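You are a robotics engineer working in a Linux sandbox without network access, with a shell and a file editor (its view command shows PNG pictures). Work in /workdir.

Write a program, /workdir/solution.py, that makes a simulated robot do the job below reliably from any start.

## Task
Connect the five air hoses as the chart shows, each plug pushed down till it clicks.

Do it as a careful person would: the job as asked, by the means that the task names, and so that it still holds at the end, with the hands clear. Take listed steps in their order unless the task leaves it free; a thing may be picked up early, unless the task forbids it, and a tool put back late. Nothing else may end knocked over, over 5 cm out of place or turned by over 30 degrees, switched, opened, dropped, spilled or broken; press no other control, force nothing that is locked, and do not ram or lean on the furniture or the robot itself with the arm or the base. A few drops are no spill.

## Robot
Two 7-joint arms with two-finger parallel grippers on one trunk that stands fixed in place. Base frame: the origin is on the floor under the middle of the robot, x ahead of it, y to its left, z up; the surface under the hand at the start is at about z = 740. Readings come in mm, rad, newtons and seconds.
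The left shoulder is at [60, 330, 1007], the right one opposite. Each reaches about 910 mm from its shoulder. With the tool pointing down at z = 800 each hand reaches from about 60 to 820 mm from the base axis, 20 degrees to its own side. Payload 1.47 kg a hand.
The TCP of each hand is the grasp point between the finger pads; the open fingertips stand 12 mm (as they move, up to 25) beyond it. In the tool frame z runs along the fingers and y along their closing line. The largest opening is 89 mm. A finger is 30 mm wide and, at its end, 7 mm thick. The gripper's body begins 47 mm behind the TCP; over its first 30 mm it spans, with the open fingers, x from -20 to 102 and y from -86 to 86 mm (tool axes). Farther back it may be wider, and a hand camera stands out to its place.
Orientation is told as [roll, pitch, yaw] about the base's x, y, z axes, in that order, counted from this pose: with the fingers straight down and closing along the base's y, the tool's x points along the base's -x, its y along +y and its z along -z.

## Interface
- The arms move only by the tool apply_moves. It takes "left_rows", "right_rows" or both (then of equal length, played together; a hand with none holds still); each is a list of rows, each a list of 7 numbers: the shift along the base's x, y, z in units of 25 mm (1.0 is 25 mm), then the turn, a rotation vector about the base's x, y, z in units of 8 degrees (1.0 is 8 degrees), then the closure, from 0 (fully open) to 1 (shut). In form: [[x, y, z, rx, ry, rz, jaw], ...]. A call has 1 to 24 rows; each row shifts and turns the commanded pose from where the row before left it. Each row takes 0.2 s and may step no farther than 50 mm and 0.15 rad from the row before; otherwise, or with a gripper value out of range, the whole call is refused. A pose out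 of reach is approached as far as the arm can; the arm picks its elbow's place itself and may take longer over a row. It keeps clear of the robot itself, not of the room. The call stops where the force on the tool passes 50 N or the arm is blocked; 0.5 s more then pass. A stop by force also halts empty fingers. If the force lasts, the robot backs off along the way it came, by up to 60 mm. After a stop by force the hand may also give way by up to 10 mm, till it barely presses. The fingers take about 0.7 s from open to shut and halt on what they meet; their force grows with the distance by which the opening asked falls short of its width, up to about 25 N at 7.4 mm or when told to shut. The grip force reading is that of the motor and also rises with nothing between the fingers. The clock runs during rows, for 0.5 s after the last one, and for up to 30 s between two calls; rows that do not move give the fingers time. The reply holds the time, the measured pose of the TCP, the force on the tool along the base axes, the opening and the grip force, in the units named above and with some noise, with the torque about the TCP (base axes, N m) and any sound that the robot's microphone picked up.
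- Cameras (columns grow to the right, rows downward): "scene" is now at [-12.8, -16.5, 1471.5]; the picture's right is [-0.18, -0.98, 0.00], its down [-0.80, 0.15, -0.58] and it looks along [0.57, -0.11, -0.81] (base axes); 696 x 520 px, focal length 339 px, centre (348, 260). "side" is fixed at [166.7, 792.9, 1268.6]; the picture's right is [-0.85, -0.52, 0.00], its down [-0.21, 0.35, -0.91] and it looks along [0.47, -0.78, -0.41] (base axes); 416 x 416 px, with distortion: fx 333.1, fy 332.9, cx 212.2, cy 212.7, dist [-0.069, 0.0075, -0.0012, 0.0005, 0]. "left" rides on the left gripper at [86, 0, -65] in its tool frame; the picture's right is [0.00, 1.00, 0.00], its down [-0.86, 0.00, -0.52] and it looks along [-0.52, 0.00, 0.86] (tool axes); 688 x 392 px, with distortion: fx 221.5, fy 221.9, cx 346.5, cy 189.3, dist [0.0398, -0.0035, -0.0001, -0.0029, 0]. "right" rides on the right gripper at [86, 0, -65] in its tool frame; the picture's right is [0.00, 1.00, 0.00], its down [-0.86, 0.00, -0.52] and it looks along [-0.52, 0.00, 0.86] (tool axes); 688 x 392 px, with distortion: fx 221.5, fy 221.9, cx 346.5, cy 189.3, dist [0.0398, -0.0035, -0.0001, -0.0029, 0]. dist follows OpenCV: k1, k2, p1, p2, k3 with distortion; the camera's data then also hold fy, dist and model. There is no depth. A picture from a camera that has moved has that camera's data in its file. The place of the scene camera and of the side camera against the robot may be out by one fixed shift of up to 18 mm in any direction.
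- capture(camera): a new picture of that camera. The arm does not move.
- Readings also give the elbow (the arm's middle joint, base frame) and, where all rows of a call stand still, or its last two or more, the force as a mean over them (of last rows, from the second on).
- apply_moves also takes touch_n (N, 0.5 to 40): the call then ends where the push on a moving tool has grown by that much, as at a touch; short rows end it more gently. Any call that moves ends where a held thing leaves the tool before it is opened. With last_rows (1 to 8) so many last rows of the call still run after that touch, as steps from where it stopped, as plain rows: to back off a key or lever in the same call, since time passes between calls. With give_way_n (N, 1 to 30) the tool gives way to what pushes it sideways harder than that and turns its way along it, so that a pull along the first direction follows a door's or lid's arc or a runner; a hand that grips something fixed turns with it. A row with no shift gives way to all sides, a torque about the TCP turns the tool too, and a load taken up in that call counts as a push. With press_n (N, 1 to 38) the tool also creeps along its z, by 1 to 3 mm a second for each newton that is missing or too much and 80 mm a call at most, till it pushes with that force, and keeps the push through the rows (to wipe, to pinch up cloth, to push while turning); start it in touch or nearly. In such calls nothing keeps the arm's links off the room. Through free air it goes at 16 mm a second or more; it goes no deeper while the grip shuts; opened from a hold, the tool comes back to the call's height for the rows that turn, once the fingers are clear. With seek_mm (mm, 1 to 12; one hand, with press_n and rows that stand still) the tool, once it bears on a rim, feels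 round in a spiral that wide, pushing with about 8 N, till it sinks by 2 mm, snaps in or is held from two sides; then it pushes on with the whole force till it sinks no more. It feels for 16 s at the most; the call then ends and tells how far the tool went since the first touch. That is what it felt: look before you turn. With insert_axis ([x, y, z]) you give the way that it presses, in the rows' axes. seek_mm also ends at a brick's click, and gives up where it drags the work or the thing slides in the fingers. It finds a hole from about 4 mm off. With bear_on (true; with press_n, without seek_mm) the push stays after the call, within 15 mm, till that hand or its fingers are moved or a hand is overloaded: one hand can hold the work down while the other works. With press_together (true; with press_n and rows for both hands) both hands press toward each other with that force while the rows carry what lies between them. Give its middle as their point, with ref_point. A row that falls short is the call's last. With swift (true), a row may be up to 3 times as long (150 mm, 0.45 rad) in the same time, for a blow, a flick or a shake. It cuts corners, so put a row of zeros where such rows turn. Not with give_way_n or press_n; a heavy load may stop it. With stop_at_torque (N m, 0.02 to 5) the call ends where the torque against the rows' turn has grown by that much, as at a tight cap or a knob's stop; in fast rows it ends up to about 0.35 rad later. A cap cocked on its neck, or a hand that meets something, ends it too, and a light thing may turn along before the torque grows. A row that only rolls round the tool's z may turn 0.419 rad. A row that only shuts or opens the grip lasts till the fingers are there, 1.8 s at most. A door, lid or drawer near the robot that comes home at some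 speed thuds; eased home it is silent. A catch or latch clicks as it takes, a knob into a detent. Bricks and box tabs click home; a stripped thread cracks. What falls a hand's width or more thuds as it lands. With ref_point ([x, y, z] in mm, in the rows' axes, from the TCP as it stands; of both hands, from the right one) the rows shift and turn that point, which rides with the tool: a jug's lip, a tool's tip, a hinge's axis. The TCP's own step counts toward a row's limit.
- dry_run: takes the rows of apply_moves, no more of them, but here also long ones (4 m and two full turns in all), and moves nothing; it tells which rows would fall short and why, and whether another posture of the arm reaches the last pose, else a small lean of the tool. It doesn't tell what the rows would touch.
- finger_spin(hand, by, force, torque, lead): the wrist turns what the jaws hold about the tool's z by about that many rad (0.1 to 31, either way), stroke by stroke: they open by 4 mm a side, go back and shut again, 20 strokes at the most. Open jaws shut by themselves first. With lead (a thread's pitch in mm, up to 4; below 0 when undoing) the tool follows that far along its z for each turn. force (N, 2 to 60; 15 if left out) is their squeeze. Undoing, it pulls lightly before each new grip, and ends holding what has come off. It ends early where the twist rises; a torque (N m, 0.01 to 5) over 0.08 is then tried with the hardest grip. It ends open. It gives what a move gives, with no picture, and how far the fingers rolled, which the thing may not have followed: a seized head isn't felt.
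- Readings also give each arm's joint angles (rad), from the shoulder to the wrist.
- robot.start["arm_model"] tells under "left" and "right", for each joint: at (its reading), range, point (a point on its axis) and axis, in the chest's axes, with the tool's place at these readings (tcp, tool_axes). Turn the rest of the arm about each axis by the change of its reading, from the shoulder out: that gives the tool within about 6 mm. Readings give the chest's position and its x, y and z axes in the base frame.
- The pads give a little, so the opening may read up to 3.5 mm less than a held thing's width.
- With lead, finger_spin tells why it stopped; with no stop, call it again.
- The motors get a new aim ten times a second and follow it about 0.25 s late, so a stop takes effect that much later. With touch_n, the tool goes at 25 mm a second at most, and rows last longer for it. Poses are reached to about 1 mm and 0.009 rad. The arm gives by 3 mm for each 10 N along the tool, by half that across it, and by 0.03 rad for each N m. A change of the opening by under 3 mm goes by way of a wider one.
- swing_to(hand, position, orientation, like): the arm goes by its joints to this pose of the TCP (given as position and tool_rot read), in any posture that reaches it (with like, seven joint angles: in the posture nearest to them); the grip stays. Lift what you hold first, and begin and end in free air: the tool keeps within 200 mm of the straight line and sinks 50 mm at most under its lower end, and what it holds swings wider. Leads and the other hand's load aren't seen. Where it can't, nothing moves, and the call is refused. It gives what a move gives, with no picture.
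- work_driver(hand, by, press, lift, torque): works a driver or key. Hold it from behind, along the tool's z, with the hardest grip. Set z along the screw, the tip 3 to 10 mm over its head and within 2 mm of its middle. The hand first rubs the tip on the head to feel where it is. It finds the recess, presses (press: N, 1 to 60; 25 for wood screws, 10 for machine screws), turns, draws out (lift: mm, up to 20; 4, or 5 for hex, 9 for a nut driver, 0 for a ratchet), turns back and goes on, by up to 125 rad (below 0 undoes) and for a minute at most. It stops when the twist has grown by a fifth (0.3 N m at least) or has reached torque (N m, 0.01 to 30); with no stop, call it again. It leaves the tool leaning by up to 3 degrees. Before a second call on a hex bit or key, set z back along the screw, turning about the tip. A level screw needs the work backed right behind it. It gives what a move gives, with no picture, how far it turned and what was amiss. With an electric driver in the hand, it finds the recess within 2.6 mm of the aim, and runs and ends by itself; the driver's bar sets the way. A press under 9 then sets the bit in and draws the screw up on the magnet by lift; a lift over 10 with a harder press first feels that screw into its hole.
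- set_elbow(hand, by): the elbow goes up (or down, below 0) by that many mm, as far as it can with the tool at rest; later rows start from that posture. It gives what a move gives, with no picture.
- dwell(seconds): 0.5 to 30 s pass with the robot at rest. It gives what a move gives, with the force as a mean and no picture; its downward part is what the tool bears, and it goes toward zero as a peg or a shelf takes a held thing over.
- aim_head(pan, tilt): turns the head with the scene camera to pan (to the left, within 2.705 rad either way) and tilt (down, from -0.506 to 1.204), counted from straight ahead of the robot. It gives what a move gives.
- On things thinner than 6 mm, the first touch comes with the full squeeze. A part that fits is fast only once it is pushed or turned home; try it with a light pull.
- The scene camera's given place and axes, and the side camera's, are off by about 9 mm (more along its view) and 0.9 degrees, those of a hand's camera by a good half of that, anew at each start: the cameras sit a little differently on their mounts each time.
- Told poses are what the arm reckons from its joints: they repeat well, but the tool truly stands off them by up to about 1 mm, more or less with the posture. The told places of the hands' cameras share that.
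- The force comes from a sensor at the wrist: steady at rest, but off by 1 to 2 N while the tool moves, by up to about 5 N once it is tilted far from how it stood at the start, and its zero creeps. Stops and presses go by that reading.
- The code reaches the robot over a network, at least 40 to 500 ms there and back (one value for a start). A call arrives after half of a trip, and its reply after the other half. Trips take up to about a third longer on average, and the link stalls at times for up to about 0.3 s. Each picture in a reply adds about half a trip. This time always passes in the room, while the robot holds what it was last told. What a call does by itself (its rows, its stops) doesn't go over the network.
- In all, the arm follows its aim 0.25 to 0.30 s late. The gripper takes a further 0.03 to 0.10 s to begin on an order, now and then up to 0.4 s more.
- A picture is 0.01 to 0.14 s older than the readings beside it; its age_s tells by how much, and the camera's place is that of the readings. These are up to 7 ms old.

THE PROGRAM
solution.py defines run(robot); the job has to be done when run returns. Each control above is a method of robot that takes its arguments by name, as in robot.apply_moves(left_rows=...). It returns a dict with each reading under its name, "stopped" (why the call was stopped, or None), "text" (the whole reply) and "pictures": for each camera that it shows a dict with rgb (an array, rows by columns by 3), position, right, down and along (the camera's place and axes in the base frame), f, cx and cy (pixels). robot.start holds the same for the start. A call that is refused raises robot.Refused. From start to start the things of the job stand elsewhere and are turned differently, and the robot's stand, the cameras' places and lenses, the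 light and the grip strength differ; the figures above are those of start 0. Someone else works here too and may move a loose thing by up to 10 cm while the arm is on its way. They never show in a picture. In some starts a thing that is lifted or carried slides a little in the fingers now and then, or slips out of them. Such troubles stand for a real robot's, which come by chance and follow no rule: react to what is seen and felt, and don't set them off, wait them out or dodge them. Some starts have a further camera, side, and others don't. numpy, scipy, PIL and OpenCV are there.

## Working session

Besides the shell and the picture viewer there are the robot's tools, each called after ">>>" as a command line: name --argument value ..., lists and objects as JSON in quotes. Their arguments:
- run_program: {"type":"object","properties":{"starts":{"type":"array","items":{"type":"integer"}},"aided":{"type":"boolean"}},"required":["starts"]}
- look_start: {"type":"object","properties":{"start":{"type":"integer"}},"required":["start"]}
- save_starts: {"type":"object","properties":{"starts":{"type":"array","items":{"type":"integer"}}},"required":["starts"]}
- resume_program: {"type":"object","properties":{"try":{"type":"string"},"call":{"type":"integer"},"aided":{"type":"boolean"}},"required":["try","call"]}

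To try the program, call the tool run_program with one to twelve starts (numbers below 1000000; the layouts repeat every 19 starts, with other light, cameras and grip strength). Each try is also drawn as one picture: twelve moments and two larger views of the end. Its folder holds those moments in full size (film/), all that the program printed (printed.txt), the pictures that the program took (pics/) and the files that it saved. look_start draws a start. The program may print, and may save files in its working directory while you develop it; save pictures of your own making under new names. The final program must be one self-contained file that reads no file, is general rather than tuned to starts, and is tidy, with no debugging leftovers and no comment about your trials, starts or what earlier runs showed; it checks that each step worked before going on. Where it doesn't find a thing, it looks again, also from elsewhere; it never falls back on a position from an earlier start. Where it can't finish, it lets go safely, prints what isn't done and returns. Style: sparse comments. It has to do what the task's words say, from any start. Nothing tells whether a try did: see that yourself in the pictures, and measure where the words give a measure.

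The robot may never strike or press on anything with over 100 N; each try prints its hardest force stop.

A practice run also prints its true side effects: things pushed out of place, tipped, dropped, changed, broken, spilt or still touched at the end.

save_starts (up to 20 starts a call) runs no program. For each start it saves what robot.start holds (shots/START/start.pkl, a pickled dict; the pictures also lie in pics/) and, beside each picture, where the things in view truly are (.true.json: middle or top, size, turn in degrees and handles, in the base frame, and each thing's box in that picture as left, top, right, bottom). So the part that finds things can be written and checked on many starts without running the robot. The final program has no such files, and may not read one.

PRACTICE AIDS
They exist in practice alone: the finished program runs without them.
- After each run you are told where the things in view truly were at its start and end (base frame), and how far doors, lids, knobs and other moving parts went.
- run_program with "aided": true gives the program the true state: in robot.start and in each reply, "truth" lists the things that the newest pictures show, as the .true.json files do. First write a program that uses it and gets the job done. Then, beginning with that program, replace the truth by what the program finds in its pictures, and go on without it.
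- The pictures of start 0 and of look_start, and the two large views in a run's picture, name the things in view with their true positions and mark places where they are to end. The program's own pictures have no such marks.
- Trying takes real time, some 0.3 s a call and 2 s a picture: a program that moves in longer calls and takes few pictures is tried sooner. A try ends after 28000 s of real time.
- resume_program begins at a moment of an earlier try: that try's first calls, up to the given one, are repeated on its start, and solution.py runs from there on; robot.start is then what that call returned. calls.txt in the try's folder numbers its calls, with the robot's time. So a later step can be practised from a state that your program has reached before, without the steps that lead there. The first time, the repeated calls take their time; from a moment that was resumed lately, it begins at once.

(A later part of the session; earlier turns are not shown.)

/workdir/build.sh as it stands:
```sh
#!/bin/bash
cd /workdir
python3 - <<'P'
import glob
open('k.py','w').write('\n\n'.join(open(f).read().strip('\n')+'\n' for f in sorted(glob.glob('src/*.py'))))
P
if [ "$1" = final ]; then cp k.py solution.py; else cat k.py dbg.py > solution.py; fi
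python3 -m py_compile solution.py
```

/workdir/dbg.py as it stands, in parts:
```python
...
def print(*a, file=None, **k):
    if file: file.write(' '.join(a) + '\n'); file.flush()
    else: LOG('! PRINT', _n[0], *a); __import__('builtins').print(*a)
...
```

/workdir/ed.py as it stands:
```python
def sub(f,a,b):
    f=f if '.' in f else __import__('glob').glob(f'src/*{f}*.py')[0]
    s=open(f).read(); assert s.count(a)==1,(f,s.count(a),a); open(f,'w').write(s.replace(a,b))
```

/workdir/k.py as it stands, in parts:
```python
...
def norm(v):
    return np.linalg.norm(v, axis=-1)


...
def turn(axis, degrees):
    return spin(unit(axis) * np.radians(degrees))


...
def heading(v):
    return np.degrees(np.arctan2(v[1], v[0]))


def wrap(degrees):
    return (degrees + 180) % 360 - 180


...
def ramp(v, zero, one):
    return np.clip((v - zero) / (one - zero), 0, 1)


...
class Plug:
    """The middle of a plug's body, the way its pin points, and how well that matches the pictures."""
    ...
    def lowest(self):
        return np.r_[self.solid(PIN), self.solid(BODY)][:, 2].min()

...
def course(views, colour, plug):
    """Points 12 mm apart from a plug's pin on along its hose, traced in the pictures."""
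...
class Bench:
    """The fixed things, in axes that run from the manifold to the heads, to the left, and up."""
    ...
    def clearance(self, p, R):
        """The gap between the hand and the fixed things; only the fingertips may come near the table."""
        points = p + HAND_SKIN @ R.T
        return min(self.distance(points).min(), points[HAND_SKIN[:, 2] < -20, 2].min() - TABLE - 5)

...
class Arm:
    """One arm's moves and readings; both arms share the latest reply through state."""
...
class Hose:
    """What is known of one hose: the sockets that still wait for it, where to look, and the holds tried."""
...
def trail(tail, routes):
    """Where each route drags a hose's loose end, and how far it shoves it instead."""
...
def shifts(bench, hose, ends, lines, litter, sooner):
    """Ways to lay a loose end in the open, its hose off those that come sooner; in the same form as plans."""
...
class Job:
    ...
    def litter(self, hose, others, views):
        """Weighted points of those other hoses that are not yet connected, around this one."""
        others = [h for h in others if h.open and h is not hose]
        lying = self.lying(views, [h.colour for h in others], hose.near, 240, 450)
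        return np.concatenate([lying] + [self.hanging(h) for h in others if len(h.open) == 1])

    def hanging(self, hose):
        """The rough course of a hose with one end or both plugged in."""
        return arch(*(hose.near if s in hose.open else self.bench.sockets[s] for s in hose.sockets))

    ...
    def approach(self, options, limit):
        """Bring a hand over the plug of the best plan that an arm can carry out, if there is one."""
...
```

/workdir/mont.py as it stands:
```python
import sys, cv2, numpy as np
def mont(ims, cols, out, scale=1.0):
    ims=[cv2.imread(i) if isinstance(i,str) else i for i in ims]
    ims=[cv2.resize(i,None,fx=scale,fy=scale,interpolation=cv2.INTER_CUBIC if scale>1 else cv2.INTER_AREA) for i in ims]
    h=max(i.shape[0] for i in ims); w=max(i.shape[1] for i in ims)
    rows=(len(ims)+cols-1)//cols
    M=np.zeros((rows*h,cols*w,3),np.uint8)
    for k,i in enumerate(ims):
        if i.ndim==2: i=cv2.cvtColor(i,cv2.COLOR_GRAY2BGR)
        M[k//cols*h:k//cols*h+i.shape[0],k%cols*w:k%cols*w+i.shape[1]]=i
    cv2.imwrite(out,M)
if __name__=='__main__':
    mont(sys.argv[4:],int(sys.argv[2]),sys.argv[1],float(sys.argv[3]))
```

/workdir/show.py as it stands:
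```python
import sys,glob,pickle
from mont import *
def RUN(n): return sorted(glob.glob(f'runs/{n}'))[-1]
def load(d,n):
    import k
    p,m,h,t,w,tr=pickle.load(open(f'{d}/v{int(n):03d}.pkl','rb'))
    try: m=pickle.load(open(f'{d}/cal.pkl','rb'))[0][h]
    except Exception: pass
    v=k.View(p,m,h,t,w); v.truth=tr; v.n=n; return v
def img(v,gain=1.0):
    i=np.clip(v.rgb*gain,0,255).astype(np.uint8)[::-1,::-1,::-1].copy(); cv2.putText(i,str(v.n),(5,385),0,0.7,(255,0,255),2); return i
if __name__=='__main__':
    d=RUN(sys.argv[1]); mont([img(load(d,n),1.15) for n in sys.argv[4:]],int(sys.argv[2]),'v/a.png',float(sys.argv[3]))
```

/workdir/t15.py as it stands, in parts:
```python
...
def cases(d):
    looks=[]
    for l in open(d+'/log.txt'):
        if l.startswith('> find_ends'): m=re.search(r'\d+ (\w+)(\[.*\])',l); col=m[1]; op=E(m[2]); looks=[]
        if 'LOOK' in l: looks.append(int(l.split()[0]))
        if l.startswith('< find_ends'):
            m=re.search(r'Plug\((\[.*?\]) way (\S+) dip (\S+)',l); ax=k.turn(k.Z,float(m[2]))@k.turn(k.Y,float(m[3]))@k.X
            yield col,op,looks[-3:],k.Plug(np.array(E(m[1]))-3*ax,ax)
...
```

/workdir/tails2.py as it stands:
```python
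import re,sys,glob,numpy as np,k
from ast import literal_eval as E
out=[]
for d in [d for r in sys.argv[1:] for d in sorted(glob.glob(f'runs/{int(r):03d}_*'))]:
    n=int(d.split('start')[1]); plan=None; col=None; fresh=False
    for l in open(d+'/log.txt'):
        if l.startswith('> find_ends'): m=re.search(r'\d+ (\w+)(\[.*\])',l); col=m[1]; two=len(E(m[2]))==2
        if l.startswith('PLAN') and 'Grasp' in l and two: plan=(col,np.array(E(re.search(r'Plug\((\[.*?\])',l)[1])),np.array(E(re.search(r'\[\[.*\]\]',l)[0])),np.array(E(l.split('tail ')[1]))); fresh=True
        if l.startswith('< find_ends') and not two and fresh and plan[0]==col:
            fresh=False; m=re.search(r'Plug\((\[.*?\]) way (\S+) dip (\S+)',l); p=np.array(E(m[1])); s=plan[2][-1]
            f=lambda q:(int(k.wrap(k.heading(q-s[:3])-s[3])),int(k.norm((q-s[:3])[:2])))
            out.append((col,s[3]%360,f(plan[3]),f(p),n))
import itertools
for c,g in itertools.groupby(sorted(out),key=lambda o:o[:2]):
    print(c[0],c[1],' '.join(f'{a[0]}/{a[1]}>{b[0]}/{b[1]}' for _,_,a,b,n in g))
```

```bash
cd /workdir && ls runs | tail -3 && ./build.sh && grep -n "failed\|tried" k.py && cat > t16.py <<'E'
# offline: shift plans for a recorded cramped plug
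import k,time,sys
from show import *
from t15 import cases
np.set_printoptions(precision=0,suppress=True)
class Rb:
    class Refused(Exception): pass
k.Arm.go=lambda s,*a: True; k.Arm.can_follow=lambda s,p: True
d='runs/020_start760'
col,op,looks,plug=next(c for c in cases(d) if c[0]=='white' and len(c[1])==1)
vs=[load(d,n) for n in looks]
rb=Rb(); rb.start=pickle.load(open('shots/0/start.pkl','rb')); J=k.Job(rb); b=J.bench=k.Bench(pickle.load(open(d+'/cal.pkl','rb'))[1])
J.hoses=[k.Hose(c,c,s) for c,s in zip(['yellow','green','blue','red'],'4132')]+[k.Hose('white','blower','IN')]
for h in J.hoses[:4]: h.open=[]; b.arches[h]=J.hanging(h)
h=J.hoses[4]; h.open=['IN']; h.near=plug.middle
for i in range(5):
    t=time.time(); S=list(k.shifts(b,h,[plug],[k.course(vs,col,plug)],J.litter(h,J.hoses,vs),J.litter(h,[],vs))); arm,g,r,near=J.approach(S,1e9)
    print(arm.hand,g.style,g.key,round(next(s[0] for s in S if s[2] is r)),r[0],r[-1],near,round(b.clearance(*g.pick),1),round(time.time()-t,1)); h.tried.append(g)
E
python3 t16.py
```

```text
020_start770
020_start774
020_start778
523:    """Fits of a plug, the best first; a yellow one, whose pin looks like its hose, is tried both ways round."""
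580:    tried, plugs = [], []
582:        if len(tried) < most + 2 and all(norm(guess.middle - p.middle) > 14 for p in tried):
584:            tried.append(found[0] if found[-1].match else found[-1])
585:    for plug in sorted(tried, key=lambda p: -p.match):
856:    """What is known of one hose: the sockets that still wait for it, where to look, and the holds tried."""
862:        self.tried = []
865:        return sum(60 if g.style[0] == grasp.style[0] else 25 for g in self.tried
1274:        hose.tried.append(pinch)
1295:        hose.tried.append(grasp)
1306:        hose.near, hose.tried = tail, []
left (0, -12) [581.  28. 746. 154.  57.] 81 [581.  28. 790. 154.  57.] [506. -54. 775. 214.  57.] [518. -42. 750.] 4.4 0.3
left (8, 0) [663.   7. 792. 166.  57.] 140 [663.   7. 847. 166.  57.] [564.   6. 822. 226.  57.] [518. -42. 750.] 9.8 0.1
left (0, -12) [581.  28. 746. 154.  57.] 166 [581.  28. 790. 154.  57.] [506. -54. 775. 214.  57.] [518. -42. 750.] 4.4 0.1
left (8, 0) [663.   7. 792. 166.  57.] 225 [663.   7. 847. 166.  57.] [564.   6. 822. 226.  57.] [518. -42. 750.] 9.8 0.1
left (0, -12) [581.  28. 746. 154.  57.] 251 [581.  28. 790. 154.  57.] [506. -54. 775. 214.  57.] [518. -42. 750.] 4.4 0.1
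```

>>> run_program --starts '[763,769,770,774,778,760]'

```text
start 763: the program ran to its end; ended at 692 s after 356 calls; force stops 0; side effects: none; picture: runs/021_start763/film.png
truly, at the start (base frame, mm): white air hose middle [565.0, 165.0, 744.0]; white hose plug middle [578.0, 320.0, 748.0], turned 175.0 degrees; white hose plug middle [550.0, 10.0, 748.0], turned 175.0 degrees; green air hose middle [578.0, -245.0, 744.0]; green hose plug middle [547.0, -93.0, 748.0], turned -168.0 degrees; green hose plug middle [609.0, -398.0, 748.0], turned -168.0 degrees; red air hose middle [467.0, -144.0, 745.0]; red hose plug middle [405.0, -1.0, 749.0], turned -7.0 degrees; red hose plug middle [525.0, -288.0, 748.0], turned -158.0 degrees; blue air hose middle [433.0, 25.0, 744.0]; blue hose plug middle [461.0, 178.0, 748.0], turned 170.0 degrees; blue hose plug middle [406.0, -128.0, 748.0], turned 0.0 degrees; yellow air hose middle [475.0, -42.0, 745.0]; yellow hose plug middle [476.0, 114.0, 748.0], turned 179.0 degrees; yellow hose plug middle [472.0, -197.0, 748.0], turned -20.0 degrees
truly, at the end (base frame, mm): white air hose middle [642.0, 100.0, 875.0]; white hose plug middle [629.0, 42.0, 783.0], turned -65.0 degrees; white hose plug middle [665.0, 163.0, 810.0], turned -119.0 degrees; green air hose middle [650.0, -87.0, 853.0]; green hose plug middle [627.0, -4.0, 782.0], turned 160.0 degrees; green hose plug middle [695.0, -151.0, 777.0], turned -120.0 degrees; red air hose middle [661.0, -7.0, 860.0]; red hose plug middle [695.0, 40.0, 776.0], turned -20.0 degrees; red hose plug middle [628.0, -50.0, 782.0], turned 52.0 degrees; blue air hose middle [657.0, -171.0, 854.0]; blue hose plug middle [627.0, -96.0,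 782.0], turned 101.0 degrees; blue hose plug middle [695.0, -245.0, 777.0], turned -157.0 degrees; yellow air hose middle [669.0, -87.0, 858.0]; yellow hose plug middle [695.0, -55.0, 776.0], turned -37.0 degrees; yellow hose plug middle [628.0, -142.0, 782.0], turned 88.0 degrees

start 769: the program ran to its end; ended at 918 s after 437 calls; force stops 0; side effects: none; picture: runs/021_start769/film.png
truly, at the start (base frame, mm): white air hose middle [614.0, 289.0, 744.0]; white hose plug middle [619.0, 444.0, 748.0], turned -2.0 degrees; white hose plug middle [607.0, 133.0, 748.0], turned 168.0 degrees; green air hose middle [480.0, -23.0, 744.0]; green hose plug middle [473.0, 132.0, 748.0], turned -177.0 degrees; green hose plug middle [486.0, -179.0, 748.0], turned -177.0 degrees; red air hose middle [569.0, -137.0, 744.0]; red hose plug middle [567.0, 18.0, 748.0], turned -179.0 degrees; red hose plug middle [572.0, -293.0, 748.0], turned -179.0 degrees; blue air hose middle [557.0, 308.0, 747.0]; blue hose plug middle [525.0, 458.0, 748.0], turned -176.0 degrees; blue hose plug middle [624.0, 169.0, 749.0], turned 12.0 degrees; yellow air hose middle [570.0, 97.0, 745.0]; yellow hose plug middle [630.0, 241.0, 748.0], turned -42.0 degrees; yellow hose plug middle [519.0, -50.0, 748.0], turned 166.0 degrees
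truly, at the end (base frame, mm): white air hose middle [696.0, 247.0, 875.0]; white hose plug middle [679.0, 192.0, 782.0], turned -53.0 degrees; white hose plug middle [716.0, 313.0, 810.0], turned -124.0 degrees; green air hose middle [707.0, 71.0, 855.0]; green hose plug middle [678.0, 146.0, 782.0], turned 141.0 degrees; green hose plug middle [745.0, 0.0, 776.0], turned -121.0 degrees; red air hose middle [713.0, 142.0, 860.0]; red hose plug middle [745.0, 190.0, 776.0], turned -19.0 degrees; red hose plug middle [679.0, 100.0, 782.0], turned 47.0 degrees; blue air hose middle [707.0, -20.0, 854.0]; blue hose plug middle [678.0, 54.0, 782.0], turned 80.0 degrees; blue hose plug middle [745.0, -95.0, 777.0], turned -138.0 degrees; yellow air hose middle [718.0, 65.0, 856.0]; yellow hose plug middle [678.0, 8.0, 782.0], turned -170.0 degrees; yellow hose plug middle [745.0, 95.0, 776.0], turned 100.0 degrees
white hose: the plug did not click

start 770: the program ran to its end; ended at 694 s after 370 calls; force stops 0; side effects: none; picture: runs/021_start770/film.png
truly, at the start (base frame, mm): white air hose middle [601.0, 129.0, 744.0]; white hose plug middle [596.0, 284.0, 748.0], turned -178.0 degrees; white hose plug middle [604.0, -27.0, 748.0], turned -178.0 degrees; green air hose middle [469.0, -186.0, 747.0]; green hose plug middle [398.0, -48.0, 748.0], turned -149.0 degrees; green hose plug middle [517.0, -332.0, 748.0], turned 11.0 degrees; red air hose middle [594.0, -282.0, 744.0]; red hose plug middle [561.0, -130.0, 748.0], turned -168.0 degrees; red hose plug middle [625.0, -434.0, 748.0], turned -168.0 degrees; blue air hose middle [471.0, 48.0, 744.0]; blue hose plug middle [493.0, 202.0, 748.0], turned 171.0 degrees; blue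 hose plug middle [448.0, -106.0, 748.0], turned 171.0 degrees; yellow air hose middle [479.0, -106.0, 744.0]; yellow hose plug middle [512.0, 45.0, 748.0], turned 169.0 degrees; yellow hose plug middle [465.0, -261.0, 748.0], turned -177.0 degrees
truly, at the end (base frame, mm): white air hose middle [702.0, 93.0, 876.0]; white hose plug middle [715.0, 163.0, 810.0], turned -32.0 degrees; white hose plug middle [679.0, 42.0, 782.0], turned -166.0 degrees; green air hose middle [714.0, -76.0, 855.0]; green hose plug middle [678.0, -4.0, 782.0], turned 112.0 degrees; green hose plug middle [745.0, -150.0, 776.0], turned -108.0 degrees; red air hose middle [712.0, -10.0, 860.0]; red hose plug middle [745.0, 40.0, 776.0], turned -21.0 degrees; red hose plug middle [678.0, -50.0, 782.0], turned 57.0 degrees; blue air hose middle [711.0, -171.0, 854.0]; blue hose plug middle [678.0, -96.0, 782.0], turned 65.0 degrees; blue hose plug middle [745.0, -245.0, 776.0], turned -165.0 degrees; yellow air hose middle [721.0, -82.0, 856.0]; yellow hose plug middle [678.0, -142.0, 782.0], turned 102.0 degrees; yellow hose plug middle [745.0, -55.0, 776.0], turned -131.0 degrees

start 774: the program ran to its end; ended at 660 s after 360 calls; force stops 0; side effects: none; picture: runs/021_start774/film.png
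truly, at the start (base frame, mm): white air hose middle [512.0, 162.0, 744.0]; white hose plug middle [510.0, 318.0, 748.0], turned -179.0 degrees; white hose plug middle [513.0, 7.0, 748.0], turned -179.0 degrees; green air hose middle [529.0, -238.0, 744.0]; green hose plug middle [518.0, -83.0, 748.0], turned -176.0 degrees; green hose plug middle [539.0, -393.0, 748.0], turned -176.0 degrees; red air hose middle [390.0, -139.0, 744.0]; red hose plug middle [347.0, 11.0, 748.0], turned 19.0 degrees; red hose plug middle [436.0, -287.0, 748.0], turned -164.0 degrees; blue air hose middle [408.0, 44.0, 747.0]; blue hose plug middle [462.0, 189.0, 748.0], turned -19.0 degrees; blue hose plug middle [341.0, -97.0, 748.0], turned 172.0 degrees; yellow air hose middle [404.0, 21.0, 744.0]; yellow hose plug middle [380.0, 174.0, 748.0], turned 3.0 degrees; yellow hose plug middle [430.0, -131.0, 748.0], turned -170.0 degrees
truly, at the end (base frame, mm): white air hose middle [602.0, 93.0, 876.0]; white hose plug middle [615.0, 163.0, 810.0], turned -51.0 degrees; white hose plug middle [578.0, 42.0, 782.0], turned -147.0 degrees; green air hose middle [605.0, -82.0, 855.0]; green hose plug middle [578.0, -4.0, 783.0], turned 148.0 degrees; green hose plug middle [645.0, -150.0, 776.0], turned -121.0 degrees; red air hose middle [614.0, -8.0, 861.0]; red hose plug middle [645.0, 40.0, 776.0], turned -21.0 degrees; red hose plug middle [579.0, -50.0, 783.0], turned 42.0 degrees; blue air hose middle [607.0, -170.0, 854.0]; blue hose plug middle [578.0, -96.0, 783.0], turned 65.0 degrees; blue hose plug middle [645.0, -245.0, 776.0], turned -171.0 degrees; yellow air hose middle [617.0, -84.0, 857.0]; yellow hose plug middle [645.0, -55.0, 776.0], turned -36.0 degrees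; yellow hose plug middle [578.0, -142.0, 782.0], turned 77.0 degrees

start 778: the program ran to its end; ended at 940 s after 382 calls; force stops 0; side effects: none; picture: runs/021_start778/film.png
truly, at the start (base frame, mm): white air hose middle [489.0, -7.0, 748.0]; white hose plug middle [521.0, 145.0, 749.0], turned -107.0 degrees; white hose plug middle [456.0, -159.0, 749.0], turned -100.0 degrees; green air hose middle [602.0, -296.0, 746.0]; green hose plug middle [604.0, -141.0, 748.0], turned 180.0 degrees; green hose plug middle [599.0, -452.0, 749.0], turned -100.0 degrees; red air hose middle [593.0, -361.0, 744.0]; red hose plug middle [563.0, -208.0, 748.0], turned -169.0 degrees; red hose plug middle [621.0, -513.0, 748.0], turned -169.0 degrees; blue air hose middle [510.0, 92.0, 744.0]; blue hose plug middle [483.0, 245.0, 748.0], turned -169.0 degrees; blue hose plug middle [537.0, -61.0, 748.0], turned -170.0 degrees; yellow air hose middle [484.0, -124.0, 744.0]; yellow hose plug middle [446.0, 26.0, 748.0], turned 15.0 degrees; yellow hose plug middle [523.0, -275.0, 748.0], turned -166.0 degrees
truly, at the end (base frame, mm): white air hose middle [706.0, 42.0, 875.0]; white hose plug middle [715.0, 113.0, 810.0], turned -120.0 degrees; white hose plug middle [678.0, -8.0, 782.0], turned -78.0 degrees; green air hose middle [706.0, -134.0, 854.0]; green hose plug middle [678.0, -54.0, 782.0], turned 166.0 degrees; green hose plug middle [745.0, -200.0, 776.0], turned -114.0 degrees; red air hose middle [714.0, -59.0, 860.0]; red hose plug middle [745.0, -10.0, 776.0], turned -32.0 degrees; red hose plug middle [678.0, -100.0, 783.0], turned 71.0 degrees; blue air hose middle [710.0, -222.0, 855.0]; blue hose plug middle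 [678.0, -146.0, 783.0], turned 60.0 degrees; blue hose plug middle [745.0, -295.0, 777.0], turned -153.0 degrees; yellow air hose middle [721.0, -137.0, 857.0]; yellow hose plug middle [745.0, -105.0, 776.0], turned -17.0 degrees; yellow hose plug middle [678.0, -192.0, 782.0], turned 63.0 degrees

start 760: the program ran to its end; ended at 896 s after 395 calls; force stops 0; side effects: none; picture: runs/021_start760/film.png
truly, at the start (base frame, mm): white air hose middle [556.0, 119.0, 744.0]; white hose plug middle [561.0, 274.0, 748.0], turned 178.0 degrees; white hose plug middle [551.0, -37.0, 748.0], turned 178.0 degrees; green air hose middle [578.0, -290.0, 744.0]; green hose plug middle [566.0, -135.0, 748.0], turned -176.0 degrees; green hose plug middle [589.0, -445.0, 748.0], turned -176.0 degrees; red air hose middle [512.0, -330.0, 744.0]; red hose plug middle [513.0, -175.0, 748.0], turned 180.0 degrees; red hose plug middle [510.0, -486.0, 748.0], turned 180.0 degrees; blue air hose middle [426.0, 40.0, 744.0]; blue hose plug middle [477.0, 187.0, 748.0], turned 161.0 degrees; blue hose plug middle [375.0, -107.0, 748.0], turned 161.0 degrees; yellow air hose middle [463.0, -207.0, 744.0]; yellow hose plug middle [454.0, -52.0, 748.0], turned -176.0 degrees; yellow hose plug middle [472.0, -362.0, 748.0], turned -176.0 degrees
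truly, at the end (base frame, mm): white air hose middle [649.0, 43.0, 877.0]; white hose plug middle [665.0, 113.0, 810.0], turned -50.0 degrees; white hose plug middle [628.0, -8.0, 783.0], turned 164.0 degrees; green air hose middle [653.0, -134.0, 854.0]; green hose plug middle [628.0, -54.0, 782.0], turned 165.0 degrees; green hose plug middle [695.0, -200.0, 776.0], turned -124.0 degrees; red air hose middle [663.0, -59.0, 860.0]; red hose plug middle [695.0, -10.0, 776.0], turned -20.0 degrees; red hose plug middle [629.0, -100.0, 782.0], turned 9.0 degrees; blue air hose middle [659.0, -221.0, 855.0]; blue hose plug middle [628.0, -146.0, 783.0], turned 62.0 degrees; blue hose plug middle [695.0, -295.0, 777.0], turned -151.0 degrees; yellow air hose middle [672.0, -140.0, 858.0]; yellow hose plug middle [695.0, -105.0, 777.0], turned -18.0 degrees; yellow hose plug middle [628.0, -192.0, 782.0], turned 58.0 degrees
white hose: the fingers met something beside the plug
```

```bash
cd /workdir; python3 tails2.py 21 | grep white; ./S 021 760 262 420 190; echo; ./S 021 769 300 440 190; for s in 763 769 770 774 778 760; do grep -c '^> shift' runs/021_start$s/log.txt; grep END runs/021_start$s/log.txt; done
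```

```text
white 130 75/145>101/142 77/143>101/148
white 140 73/171>97/178
white 160 74/178>86/218
white 240 -81/150>-110/153 -77/155>-112/144
< look_closer (559,272,748 w88 d-2 m.92)
> seat 271
< seat True
< find_ends (575,0,758 w149 d46 m.92)
PLAN l Grasp (-25, 5) (575,0,758 w149 d46 m.92) cost 93.44 93.44 [[565,-6,829,167,75],[553,-10,833,180,90],[628,-10,818,180,90]]
< look_closer (575,-0,756 w149 d41 m.96)
! PRINT 295 white hose: the fingers met something beside the plug
< find_ends (575,-0,758 w149 d45 m.92)
NOPLAN 1.03 130
> shift 304 white['IN']
PLAN r Pinch (0, 0) (575,-0,758 w149 d45 m.92) cost 55.42 55.42 [[507,-51,790,219,57],[507,-51,771,219,57]]
< find_ends (519,-42,758 w-155 d45 m.94)
PLAN r Grasp (0, 0) (519,-42,758 w-155 d45 m.94) cost 5.46 5.46 [[537,-26,829,-167,75],[553,-10,833,-180,90],[628,-10,818,-180,90]]
< look_closer (520,-42,757 w-154 d42 m.94)
> seat 333
< seat True
> inspect 342
< find_ends (541,-126,761 w-151 d57 m.97)
PLAN r Grasp (0, 0) (541,-126,761 w-151 d57 m.97) cost 5.09 5.09 [[548,-114,831,-165,75],[553,-102,833,-180,90],[628,-102,818,-180,90]]
< look_closer (541,-126,760 w-149 d57 m.98)
> seat 371
< seat True
> inspect 381
END real 1401.35 cpu 40.19 calls 395

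< find_ends (601,45,759 w-124 d48 m.96)
PLAN l Grasp (0, 0) (601,45,759 w-124 d48 m.96) cost 6.44 6.44 [[603,73,830,-152,75],[604,100,833,-180,90],[679,100,818,-180,90]]
< look_closer (601,44,758 w-121 d50 m.98)
> seat 315
< seat True
< find_ends (621,464,748 w77 d3 m.94) (606,154,747 w-82 d1 m.94)
PLAN l Grasp (0, -5) (621,464,748 w77 d3 m.94) cost 55.43 55.43 [[439,400,820,72,57],[604,363,861,140,90],[716,313,846,140,90]]
< look_closer (621,462,750 w77 d1 m.94)
> seat 342
< seat False
> put_back 364
! PRINT 368 white hose: the plug did not click
< find_ends (493,179,747 w-108 d1 m.95) (628,460,748 w68 d3 m.95)
PLAN l Grasp (0, 0) (493,179,747 w-108 d1 m.95) cost 79.71 79.71 [[439,175,820,-108,57],[604,213,861,-120,90],[716,313,846,-120,90]]
< look_closer (493,179,748 w-108 d2 m.95)
> seat 387
< seat True
< find_ends (627,427,753 w-152 d26 m.96)
PLAN l Grasp (25, 5) (627,427,753 w-152 d26 m.96) cost 39.25 51.11 [[617,310,827,-163,66],[604,192,834,-180,90],[679,192,819,-180,90]]
< look_closer (627,427,752 w-152 d24 m.97)
> seat 414
< seat True
> inspect 423
END real 1466.35 cpu 47.88 calls 437
1
END real 1068.46 cpu 38.75 calls 356
3
END real 1466.35 cpu 47.88 calls 437
2
END real 1127.02 cpu 42.19 calls 370
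1
END real 1073.47 cpu 38.28 calls 359
3
END real 1355.37 cpu 43.31 calls 382
1
END real 1401.35 cpu 40.19 calls 395
```

```bash
cd /workdir && cat > e3.py <<'E'
from ed import sub
sub('i_plan','''    aside = 52 + 0.65 * raised
''','')
sub('i_plan','[295, 255, 210]) - 0.9 * raised','[295, 255, 210]) - 0.9 * raised * ramp(keys[:, 4], 57, 90)')
sub('i_plan','% 360, aside, 360 - aside)','% 360, 52, 308)')
E
python3 e3.py; ./L 021 760 236 256 f | sed -E 's/\] \[[-0-9.]+(,[-0-9.]+){6}\]/]/' | cut -c1-230; echo; ./L 021 769 338 368 f | sed -E 's/\] \[[-0-9.]+(,[-0-9.]+){6}\]/]/' | cut -c1-200; grep -n "pop" runs/021_*/log.txt | cut -c1-200
```

```text
< find_ends Plug([538.8,-170.3,756.6] way -121 dip 36 m 0.97)
> lying_on 236 red['2']
  237 sw r 577.00 [544.9,-161.3,969.8] [0.0,0.38,1.03] [0.7,0.0,0.9] w 88.50
PLAN right Grasp (0, 0) Plug([538.8,-170.3,756.6] way -121 dip 36 m 0.97) cost 7.05 7.05 [[547,-135,828,-151,70],[553,-102,833,-180,90],[628,-102,818,-180,90]] tail [540.1,-168.2,758.3]
> look_closer 238 red['2']
  239 ap r 579.50 [464.0,-127.9,863.2] [-0.0,0.37,1.02] [0.4,0.4,1.0] w 39.50
  241 ap r 581.90 [535.4,-178.0,832.1] [0.0,0.37,1.03] [0.3,0.1,0.4] w 39.50
< look_closer Plug([539.4,-170.1,755.3] way -120 dip 35 m 0.98)
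  243 ap r 584.60 [544.6,-159.7,810.8] [0.0,0.39,1.04] [0.3,0.1,0.5] w 27.00
  244 ap r 587.20 [545.4,-160.6,780.2] [0.0,0.39,1.04] [-0.1,0.0,1.2] w 27.00 8
  245 ap r 588.60 [545.2,-160.6,780.1] [0.0,0.39,1.05] [0.3,-0.3,0.9] w 16.00
  246 ap r 598.00 [613.5,-101.8,838.3] [0.0,-0.58,-0.0] [0.4,-0.7,1.0] w 16.00 9
  247 ap r 600.00 [614.4,-102.0,824.9] [0.0,-0.58,-0.0] [1.3,-0.8,1.1] w 16.00 h [0.6,-0.2,31.9] T [90.0,260.0,70.0]
> seat 247
  248 ap r 602.60 [614.3,-102.1,814.6] [0.0,-0.58,-0.0] [1.3,-1.0,0.9] w 16.00 5 h [0.5,-0.3,21.6] T [100.0,180.0,70.0]  TOUCH
  249 ap r 618.60 [611.3,-100.3,804.9] [-0.0,-0.6,-0.04] [1.8,-0.6,-0.1] w 16.00 8 4 h [-2.0,0.7,12.3] T [80.0,140.0,40.0] HEARD snap it sank and bears again, or is held from two sides
> push 249
  250 ap r 620.10 [612.2,-101.3,804.9] [-0.0,-0.58,0.0] [3.1,-2.0,1.1] w 16.00 h [-1.6,0.4,11.9] T [0.0,130.0,10.0]
< seat True
  251 ap r 621.50 [611.1,-100.0,805.1] [-0.0,-0.58,0.0] [1.2,-0.7,0.9] w 27.00 h [-2.7,1.6,12.1] T [80.0,210.0,50.0]
  252 ap r 624.50 [505.0,-100.0,969.7] [0.0,-0.58,0.0] [1.1,-0.6,1.1] w 27.00
> find_ends 252 white['blower', 'IN']
  253 dry right hand would fall short: row 1 (row 1: joint 7 at its end (1 is at the shoulder); short by 179.0 mm and 0.192 rad; another posture of the arm reaches the last pose)
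  254 sw r 631.80 [506.1,188.2,969.8] [0.0,-0.26,-0.0] [0.0,-1.1,1.0] w 27.00

  338 ap l 676.90 [615.4,440.1,767.9] [0.0,0.97,-1.88] [0.7,0.1,-0.4] w 26.70 8
  339 ap l 678.20 [615.4,440.1,767.9] [0.0,0.97,-1.88] [0.6,0.2,-0.5] w 15.90
  340 ap l 695.30 [590.4,374.0,881.5] [0.0,-0.57,-0.7] [0.4,1.4,-0.6] w 15.90 9
  341 ap l 701.00 [703.1,324.2,867.6] [0.0,-0.57,-0.69] [0.5,1.5,-0.9] w 15.90 9
  342 ap l 702.60 [702.8,323.9,854.1] [-0.0,-0.58,-0.7] [0.4,1.4,-0.3] w 15.90 h [-0.1,0.2,31.7] T [-170.0,40.0,-90.0]
> seat 342
  343 ap l 704.80 [703.5,323.1,846.6] [0.0,-0.57,-0.7] [0.5,1.5,0.0] w 15.90 5 h [0.6,-0.4,24.2] T [-210.0,0.0,-80.0]  TOUCH
  344 ap l 722.10 [705.2,324.2,844.7] [0.01,-0.58,-0.76] [-3.0,1.4,8.0] w 15.70 8 4 h [1.8,-0.1,22.4] T [-270.0,40.0,-120.0]
  345 ap l 739.00 [708.0,330.3,842.6] [0.0,-0.59,-0.8] [-3.7,0.0,7.8] w 15.90 8 7 h [4.2,5.4,20.4] T [-330.0,0.0,-130.0]
> push 345
  346 ap l 741.10 [704.9,327.0,842.7] [0.02,-0.58,-0.69] [1.5,3.0,9.0] w 15.70 h [2.4,3.8,20.3] T [-180.0,-180.0,-20.0]
  347 ap l 742.60 [703.4,325.7,842.3] [0.0,-0.58,-0.7] [3.4,5.4,10.5] w 15.70 h [0.6,2.1,19.9] T [-190.0,-250.0,0.0]
  348 ap l 743.90 [702.7,324.8,842.3] [0.01,-0.58,-0.7] [2.4,5.9,13.8] w 15.70 h [-0.1,1.3,20.0] T [-190.0,-280.0,0.0]
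  349 ap l 745.10 [702.9,323.4,842.3] [0.0,-0.58,-0.7] [-0.3,6.0,17.9] w 15.90 h [0.2,-0.1,20.0] T [-240.0,-350.0,10.0]
  350 ap l 746.40 [703.8,322.8,841.8] [-0.0,-0.58,-0.7] [0.3,4.6,21.0] w 15.90 h [1.0,-0.9,19.5] T [-280.0,-350.0,-20.0]
  351 ap l 747.70 [702.3,323.4,841.2] [0.0,-0.58,-0.7] [1.2,3.9,19.9] w 15.90 h [-0.6,-0.2,18.8] T [-310.0,-370.0,-20.0]
  352 ap l 749.20 [697.9,327.2,838.5] [-0.0,-0.57,-0.7] [-1.2,4.7,17.8] w 15.70 h [-5.1,3.6,16.0] T [-360.0,-330.0,-40.0]
  353 ap l 750.50 [699.4,326.6,837.5] [-0.0,-0.57,-0.7] [-3.9,5.5,21.7] w 15.70 h [-3.6,3.0,15.0] T [-420.0,-300.0,-80.0]
  354 ap l 751.60 [699.6,326.0,837.4] [0.0,-0.58,-0.7] [-4.8,5.1,20.8] w 15.70 h [-3.2,2.5,15.0] T [-380.0,-240.0,-80.0]
  355 ap l 752.70 [700.1,325.7,837.4] [0.0,-0.58,-0.7] [-3.9,4.7,20.5] w 15.70 h [-2.7,2.2,15.0] T [-390.0,-260.0,-80.0]
  356 ap l 754.00 [701.9,324.7,837.6] [0.0,-0.57,-0.7] [-5.5,6.2,21.0] w 15.70 h [-1.1,1.1,15.1] T [-390.0,-230.0,-80.0]
  357 ap l 755.50 [705.1,321.5,836.9] [-0.0,-0.58,-0.7] [-4.8,6.3,19.8] w 15.70 h [2.2,-2.1,14.5] T [-300.0,-210.0,-40.0]
  358 ap l 756.60 [705.5,320.8,836.9] [-0.0,-0.58,-0.7] [-4.8,5.6,20.5] w 15.70 h [2.6,-2.8,14.5] T [-340.0,-240.0,-60.0]
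  359 ap l 757.70 [705.8,320.4,836.8] [0.0,-0.58,-0.7] [-2.2,4.2,19.8] w 15.70 h [3.0,-3.3,14.5] T [-370.0,-300.0,-50.0]
  360 ap l 758.80 [706.0,319.6,836.9] [0.0,-0.58,-0.7] [-0.5,2.3,20.6] w 15.70 h [3.2,-3.9,14.5] T [-390.0,-390.0,-30.0]
  361 ap l 760.50 [700.7,325.3,832.9] [-0.01,-0.58,-0.7] [-1.5,2.7,17.4] w 15.70 h [-2.3,1.6,10.5] T [-410.0,-340.0,-30.0]
  362 ap l 761.80 [698.9,326.6,830.5] [-0.0,-0.57,-0.7] [-4.8,3.0,18.3] w 15.70 h [-4.1,3.0,8.0] T [-470.0,-310.0,-110.0]
  363 ap l 763.00 [698.3,327.1,828.8] [0.0,-0.58,-0.7] [-3.8,2.5,19.5] w 15.70 h [-4.49,3.49,6.48] T [-510.0,-280.0,-120.0]
  364 ap l 765.10 [699.4,327.2,829.6] [-0.01,-0.56,-0.7] [-3.1,-0.8,10.5] w 15.70 h [-3.85,3.66,6.96] T [-410.0,-140.0,-190.0]
< seat False
> put_back 364
  365 ap l 766.60 [697.5,328.7,841.2] [-0.01,-0.55,-0.69] [0.2,1.5,-0.1] w 15.70 11 h [-6.0,5.4,18.3] T [-180.0,20.0,-90.0]
  366 ap l 783.70 [538.8,426.9,842.8] [-0.0,0.38,-1.88] [-0.2,0.2,-0.3] w 15.70 9
  367 ap l 789.60 [615.9,440.7,787.6] [0.0,0.97,-1.88] [0.0,-0.2,-0.1] w 15.70 9
  368 ap l 791.20 [615.9,440.5,780.4] [0.0,0.96,-1.88] [-0.1,0.1,0.2] w 15.70 6  TOUCH
! PRINT 368 white hose: the plug did not click
runs/021_start760/log.txt:342:  298 ap l 729.00 [489.3,48.6,970.2] [0.39,0.31,-0.07] [0.63,0.57,0.04,1.23,-0.18,1.81,-2.6] [0.5,-0.1,0.8] w 26.20 HEARD pop 
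```

```bash
cd /workdir; grep -n "raised" src/i_plan.py; ./L 021 760 286 299 f | sed -E 's/\] \[[-0-9.]+(,[-0-9.]+){6}\]/]/' | cut -c1-200; python3 - <<'E'
from show import *
mont([img(load('runs/021_start760',n),1.15) for n in (291,293,301,304)]+[img(load('runs/021_start769',n),1.15) for n in (334,336)],2,'v/a.png',1)
E
```

```text
125:    raised = routes[:, -1, 2] - HEAD_TOP - 45
129:            reach = np.interp(keys[:, 4], [15, 57, 90], [295, 255, 210]) - 0.9 * raised * ramp(keys[:, 4], 57, 90)
  286 ap l 709.50 [554.8,139.3,970.3] [0.0,0.08,0.0] [0.1,-0.1,0.7] w 88.90
< find_ends Plug([575.3,0.1,758.3] way 149 dip 46 m 0.92)
> lying_on 287 white['IN']
  288 sw l 712.90 [536.3,18.6,969.9] [0.3,0.13,-0.09] [0.4,-0.1,0.6] w 88.90
PLAN left Grasp (-25, 5) Plug([575.3,0.1,758.3] way 149 dip 46 m 0.92) cost 93.44 93.44 [[565,-6,829,167,75],[553,-10,833,180,90],[628,-10,818,180,90]] tail [577.1,-0.9,760.4]
> look_closer 289 white['IN']
  290 ap l 715.10 [556.1,53.7,881.7] [0.3,0.14,-0.09] [0.9,-0.1,0.7] w 39.50
  292 ap l 717.60 [547.4,-17.8,826.2] [0.3,0.14,-0.09] [0.4,-0.1,0.4] w 39.50
< look_closer Plug([575.8,-0.0,756.7] way 149 dip 41 m 0.96)
  294 ap l 720.50 [579.3,-19.5,811.1] [0.33,0.22,-0.08] [0.5,-0.1,0.9] w 26.20
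  295 ap l 723.00 [580.7,-13.2,793.0] [0.33,0.23,-0.08] [0.3,0.1,0.7] w 26.20 8  TOUCH
! PRINT 295 white hose: the fingers met something beside the plug
  296 ap l 724.20 [581.1,-13.3,793.7] [0.33,0.23,-0.08] [0.0,0.1,0.7] w 26.20
  297 ap l 726.50 [560.6,3.2,841.4] [0.4,0.33,-0.07] [0.9,-0.6,-3.8] w 26.20  the arm was blocked
  298 ap l 729.00 [489.3,48.6,970.2] [0.39,0.31,-0.07] [0.5,-0.1,0.8] w 26.20 HEARD pop
> find_ends 298 white['IN']
```

View /workdir/v/a.png

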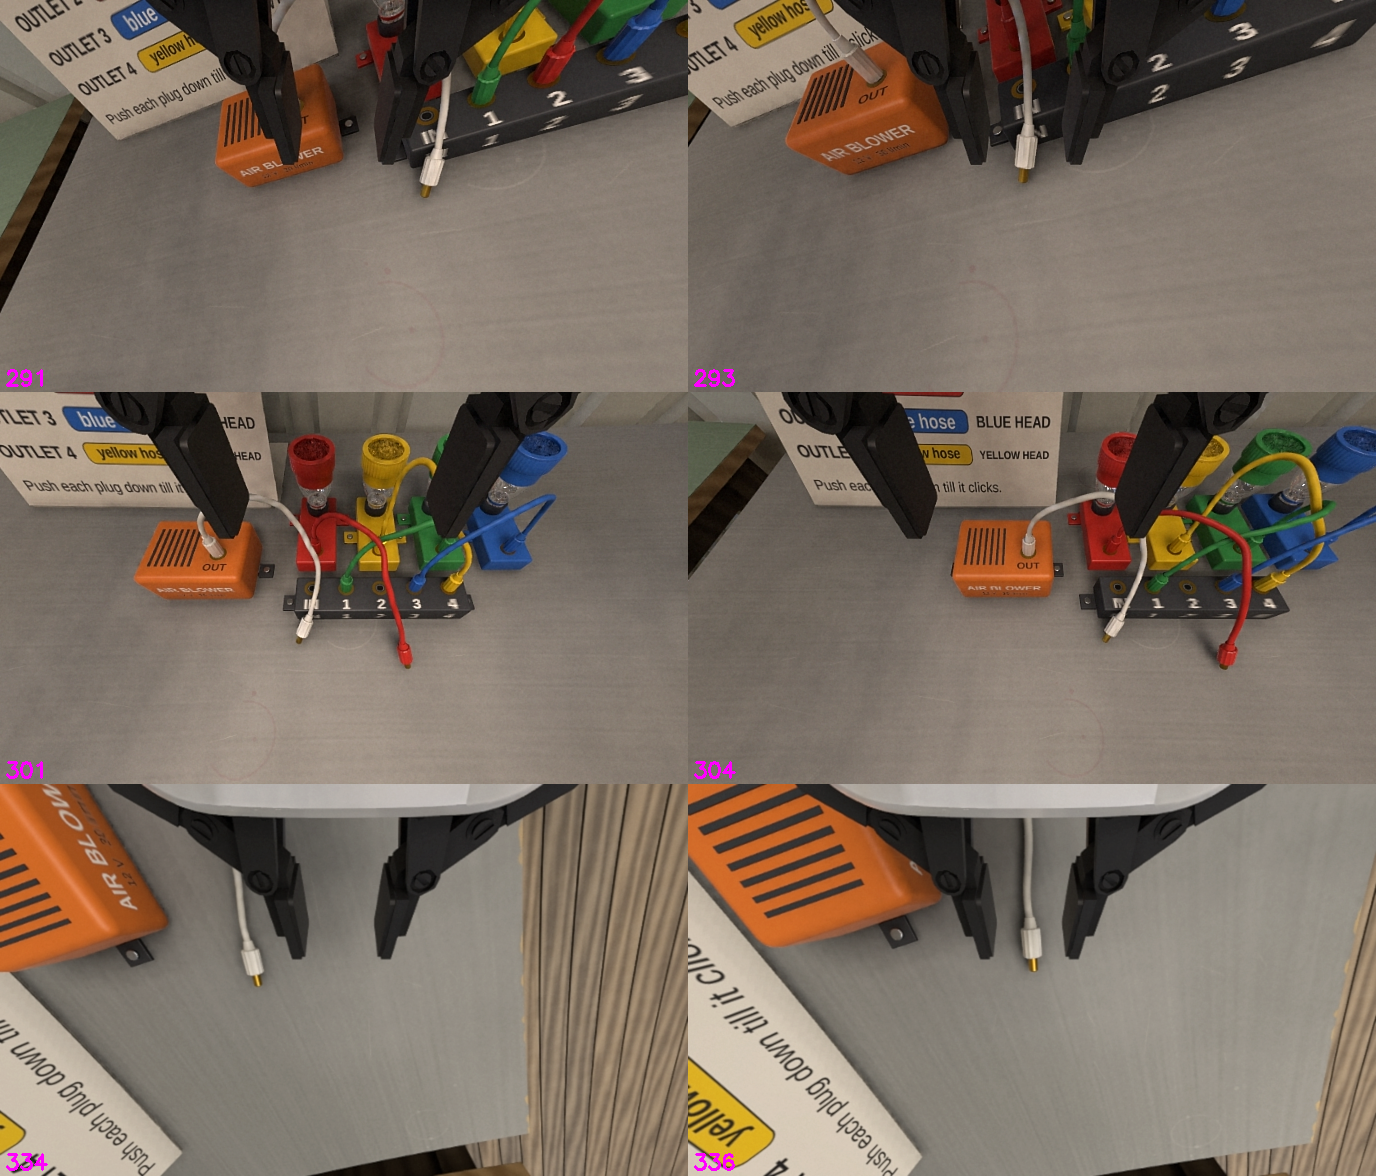

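```bash
cd /workdir && ./build.sh && cat > tails3.py <<'E'
import re,sys,glob,numpy as np,k
from ast import literal_eval as E
out=[]
for d in [d for r in sys.argv[1:] for d in sorted(glob.glob(f'runs/{int(r):03d}_*'))]:
    n=int(d.split('start')[1]); plan=None; col=None; fresh=False
    for l in open(d+'/log.txt'):
        if l.startswith('> find_ends'): m=re.search(r'\d+ (\w+)(\[.*\])',l); col=m[1]; two=len(E(m[2]))==2
        if l.startswith('< find_ends') and two: ends=[np.array(E(x)) for x in re.findall(r'Plug\((\[.*?\])',l)]
        if l.startswith('PLAN') and 'Grasp' in l and two and len(ends)==2:
            p=np.array(E(re.search(r'Plug\((\[.*?\])',l)[1])); R=np.array(E(re.search(r'\[\[.*\]\]',l)[0]),float); way=float(re.search(r'way (\S+)',l)[1])
            t=max(ends,key=lambda e:k.norm(e-p)); R=np.r_[[[*p[:2],813,R[0,3]+k.wrap(way-R[0,3]),15]],R]; plan=(col,t,R); fresh=True
        if l.startswith('< find_ends') and not two and fresh and plan[0]==col:
            fresh=False; m=re.search(r'Plug\((\[.*?\]) way (\S+) dip (\S+)',l); p=np.array(E(m[1])); s=plan[2][-1]
            out.append((col,n,plan[1],plan[2],p,float(m[2])))
if __name__=='__main__':
  for col,n,t,R,p,w in out:
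    if col=='white':
        s=R[-1]; f=lambda q:f'{int(k.heading(q-s[:3])%360)}/{int(k.norm((q-s[:3])[:2]))}'
        print(n,'lean',int(s[3]%360),'t0',f(t),'via',f(R[1,:3]),'pred',f(k.trail(t,R[None])[0][0]),'real',f(p),'way',int(w%360))
E
python3 tails3.py 9 11 20 21
```

```text
190 lean 150 t0 232/188 via 141/262 pred 212/147 real 230/150 way 160
191 lean 150 t0 239/193 via 149/320 pred 202/150 real 221/152 way 151
193 lean 210 t0 119/180 via 206/309 pred 151/142 real 129/149 way 203
194 lean 150 t0 237/183 via 149/320 pred 202/150 real 226/146 way 153
195 lean 160 t0 238/220 via 162/291 pred 222/180 real 233/187 way 197
196 lean 160 t0 225/343 via 171/107 pred 216/178 real 238/191 way 196
197 lean 160 t0 240/196 via 162/290 pred 213/146 real 226/120 way 159
198 lean 160 t0 245/435 via 176/207 pred 215/179 real 231/187 way 185
201 lean 160 t0 262/454 via 177/278 pred 214/179 real 231/181 way 189
204 lean 150 t0 235/191 via 142/263 pred 213/144 real 169/122 way 160
205 lean 160 t0 241/217 via 162/291 pred 222/176 real 235/186 way 195
208 lean 160 t0 248/349 via 157/225 pred 224/179 real 234/202 way 206
572 lean 160 t0 263/418 via 162/290 pred 216/180 real 233/178 way 187
579 lean 210 t0 127/157 via 206/309 pred 150/143 real 130/150 way 206
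580 lean 160 t0 245/221 via 162/289 pred 223/171 real 238/184 way 194
582 lean 160 t0 239/356 via 175/137 pred 220/180 real 234/194 way 193
583 lean 160 t0 244/408 via 176/207 pred 216/178 real 229/203 way 199
584 lean 160 t0 235/198 via 162/290 pred 223/177 real 237/161 way 188
585 lean 160 t0 241/217 via 162/290 pred 223/175 real 237/186 way 196
586 lean 160 t0 232/199 via 162/290 pred 222/179 real 224/148 way 195
587 lean 160 t0 242/448 via 176/207 pred 213/179 real 229/193 way 191
588 lean 160 t0 246/332 via 157/225 pred 224/179 real 236/206 way 223
760 lean 150 t0 232/188 via 141/262 pred 212/146 real 231/111 way 166
761 lean 150 t0 239/192 via 149/320 pred 202/150 real 224/154 way 158
764 lean 150 t0 237/183 via 149/320 pred 202/149 real 221/153 way 153
765 lean 160 t0 239/220 via 162/290 pred 223/180 real 239/172 way 187
766 lean 160 t0 226/345 via 172/108 pred 216/180 real 234/206 way 202
760 lean 130 t0 232/188 via 141/262 pred 212/146 real 231/142 way 149
763 lean 240 t0 119/179 via 206/309 pred 151/143 real 129/153 way 203
769 lean 240 t0 120/171 via 206/309 pred 151/149 real 127/144 way 208
770 lean 140 t0 239/225 via 162/290 pred 222/181 real 237/178 way 185
774 lean 130 t0 236/187 via 142/263 pred 213/139 real 231/148 way 155
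```

```bash
cd /workdir && cat > st1.py <<'E'
import re,sys,glob,numpy as np,k,collections
from ast import literal_eval as E
Z=collections.defaultdict(list); C=[]
for d in [d for r in sys.argv[1:] for d in sorted(glob.glob(f'runs/{int(r):03d}_*'))]:
    n=int(d.split('start')[1]); cur=None
    for l in open(d+'/log.txt'):
        if l.startswith('> find_ends'): m=re.search(r'\d+ (\w+)(\[.*\])',l); col=m[1]; two=len(E(m[2]))==2; cur=None
        if l.startswith('PLAN') and 'Grasp' in l: cur=[float(re.search(r'cost \S+ (\S+)',l)[1]),two,col[0],n,'']; C.append(cur)
        if l.startswith('! PRINT') and cur: cur[4]=l.split(': ')[-1].strip()[4:22]
        if l.startswith(('< take','< look_closer')) and cur:
            m=re.search(r'Plug\((\[.*?\]) way (\S+) dip (\S+)',l); ax=k.turn(k.Z,float(m[2]))@k.turn(k.Y,float(m[3]))@k.X
            Z[col,two].append(k.Plug(np.array(E(m[1]))-3*ax,ax).lowest()-740)
for key,v in sorted(Z.items()): print(key,len(v),np.percentile(v,[0,10,50,90,100]).round(1))
for two in (0,1):
    c=sorted(x for x in C if x[1]==two); print('two',two,len(c),np.percentile([x[0] for x in c],[10,50,75,90,97]).round())
    print('  ',' | '.join(f'{x[0]:.0f}{x[2]}{x[3]} {x[4]}' for x in c if x[4] or x[0]>(30,100)[two]))
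E
python3 st1.py 9 11 20 21
```

```text
('blue', False) 33 [-0.4 -0.2  0.1  0.8  1.9]
('blue', True) 33 [-0.7 -0.2  0.1  1.   5.2]
('green', False) 37 [-0.6 -0.3 -0.1  0.5  6.7]
('green', True) 35 [-0.7 -0.6 -0.3 -0.   2. ]
('red', False) 35 [-0.3 -0.2  0.1  0.7  1.7]
('red', True) 34 [-0.5 -0.4  0.   0.8  0.9]
('white', False) 34 [-0.3  0.1  0.5  1.3  2.6]
('white', True) 34 [-0.3  0.1  0.8  1.3  2.5]
('yellow', False) 38 [-0.1 -0.   0.4  1.5  3. ]
('yellow', True) 35 [-0.4 -0.2  0.4  1.2  2.7]
two 0 197 [  6.   9.  23. 103. 176.]
   5w764 plug does not lie  | 7r582 plug did not click | 9y580 fingers did not cl | 9y580 plug did not click | 18w582 plug did not click | 20g584 fingers did not cl | 31b201  | 33b197  | 35b572  | 36w582  | 38g584 fingers did not cl | 39b774  | 42w764  | 43g584 plug did not click | 45r582  | 46w774  | 51w769  | 62w190 hand did not get t | 67y584 fingers did not cl | 72y580 plug did not click | 88w197 hand did not get t | 93w760 fingers met someth | 97g584 fingers did not cl | 101w190 hand did not get t | 106w765 fingers met someth | 110g584 plug did not click | 117y580 plug did not click | 123y580  | 125w586 fingers met someth | 127y580 plug did not click | 139w197 hand did not get t | 140w190 hand did not get t | 144y584 fingers did not cl | 150w197  | 155g584 plug slipped out o | 173w197 fingers did not cl | 173w190  | 175r587  | 186g584 plug did not click | 226y584 fingers met someth | 314y584 fingers met someth | 424g584 fingers did not cl | 470g584 fingers did not cl | 504g584 green hose is not 
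two 1 175 [ 22.  30.  62.  96. 134.]
   22r587 plug did not click | 55w769 plug did not click | 100g580  | 101r588  | 103y579  | 104r208 fingers met someth | 110w193  | 111w763  | 113g778  | 128b572  | 128b588 fingers met someth | 136g580 plug did not click | 141r208 fingers met someth | 142y584  | 152r208 fingers met someth | 160b588  | 197r208 
```

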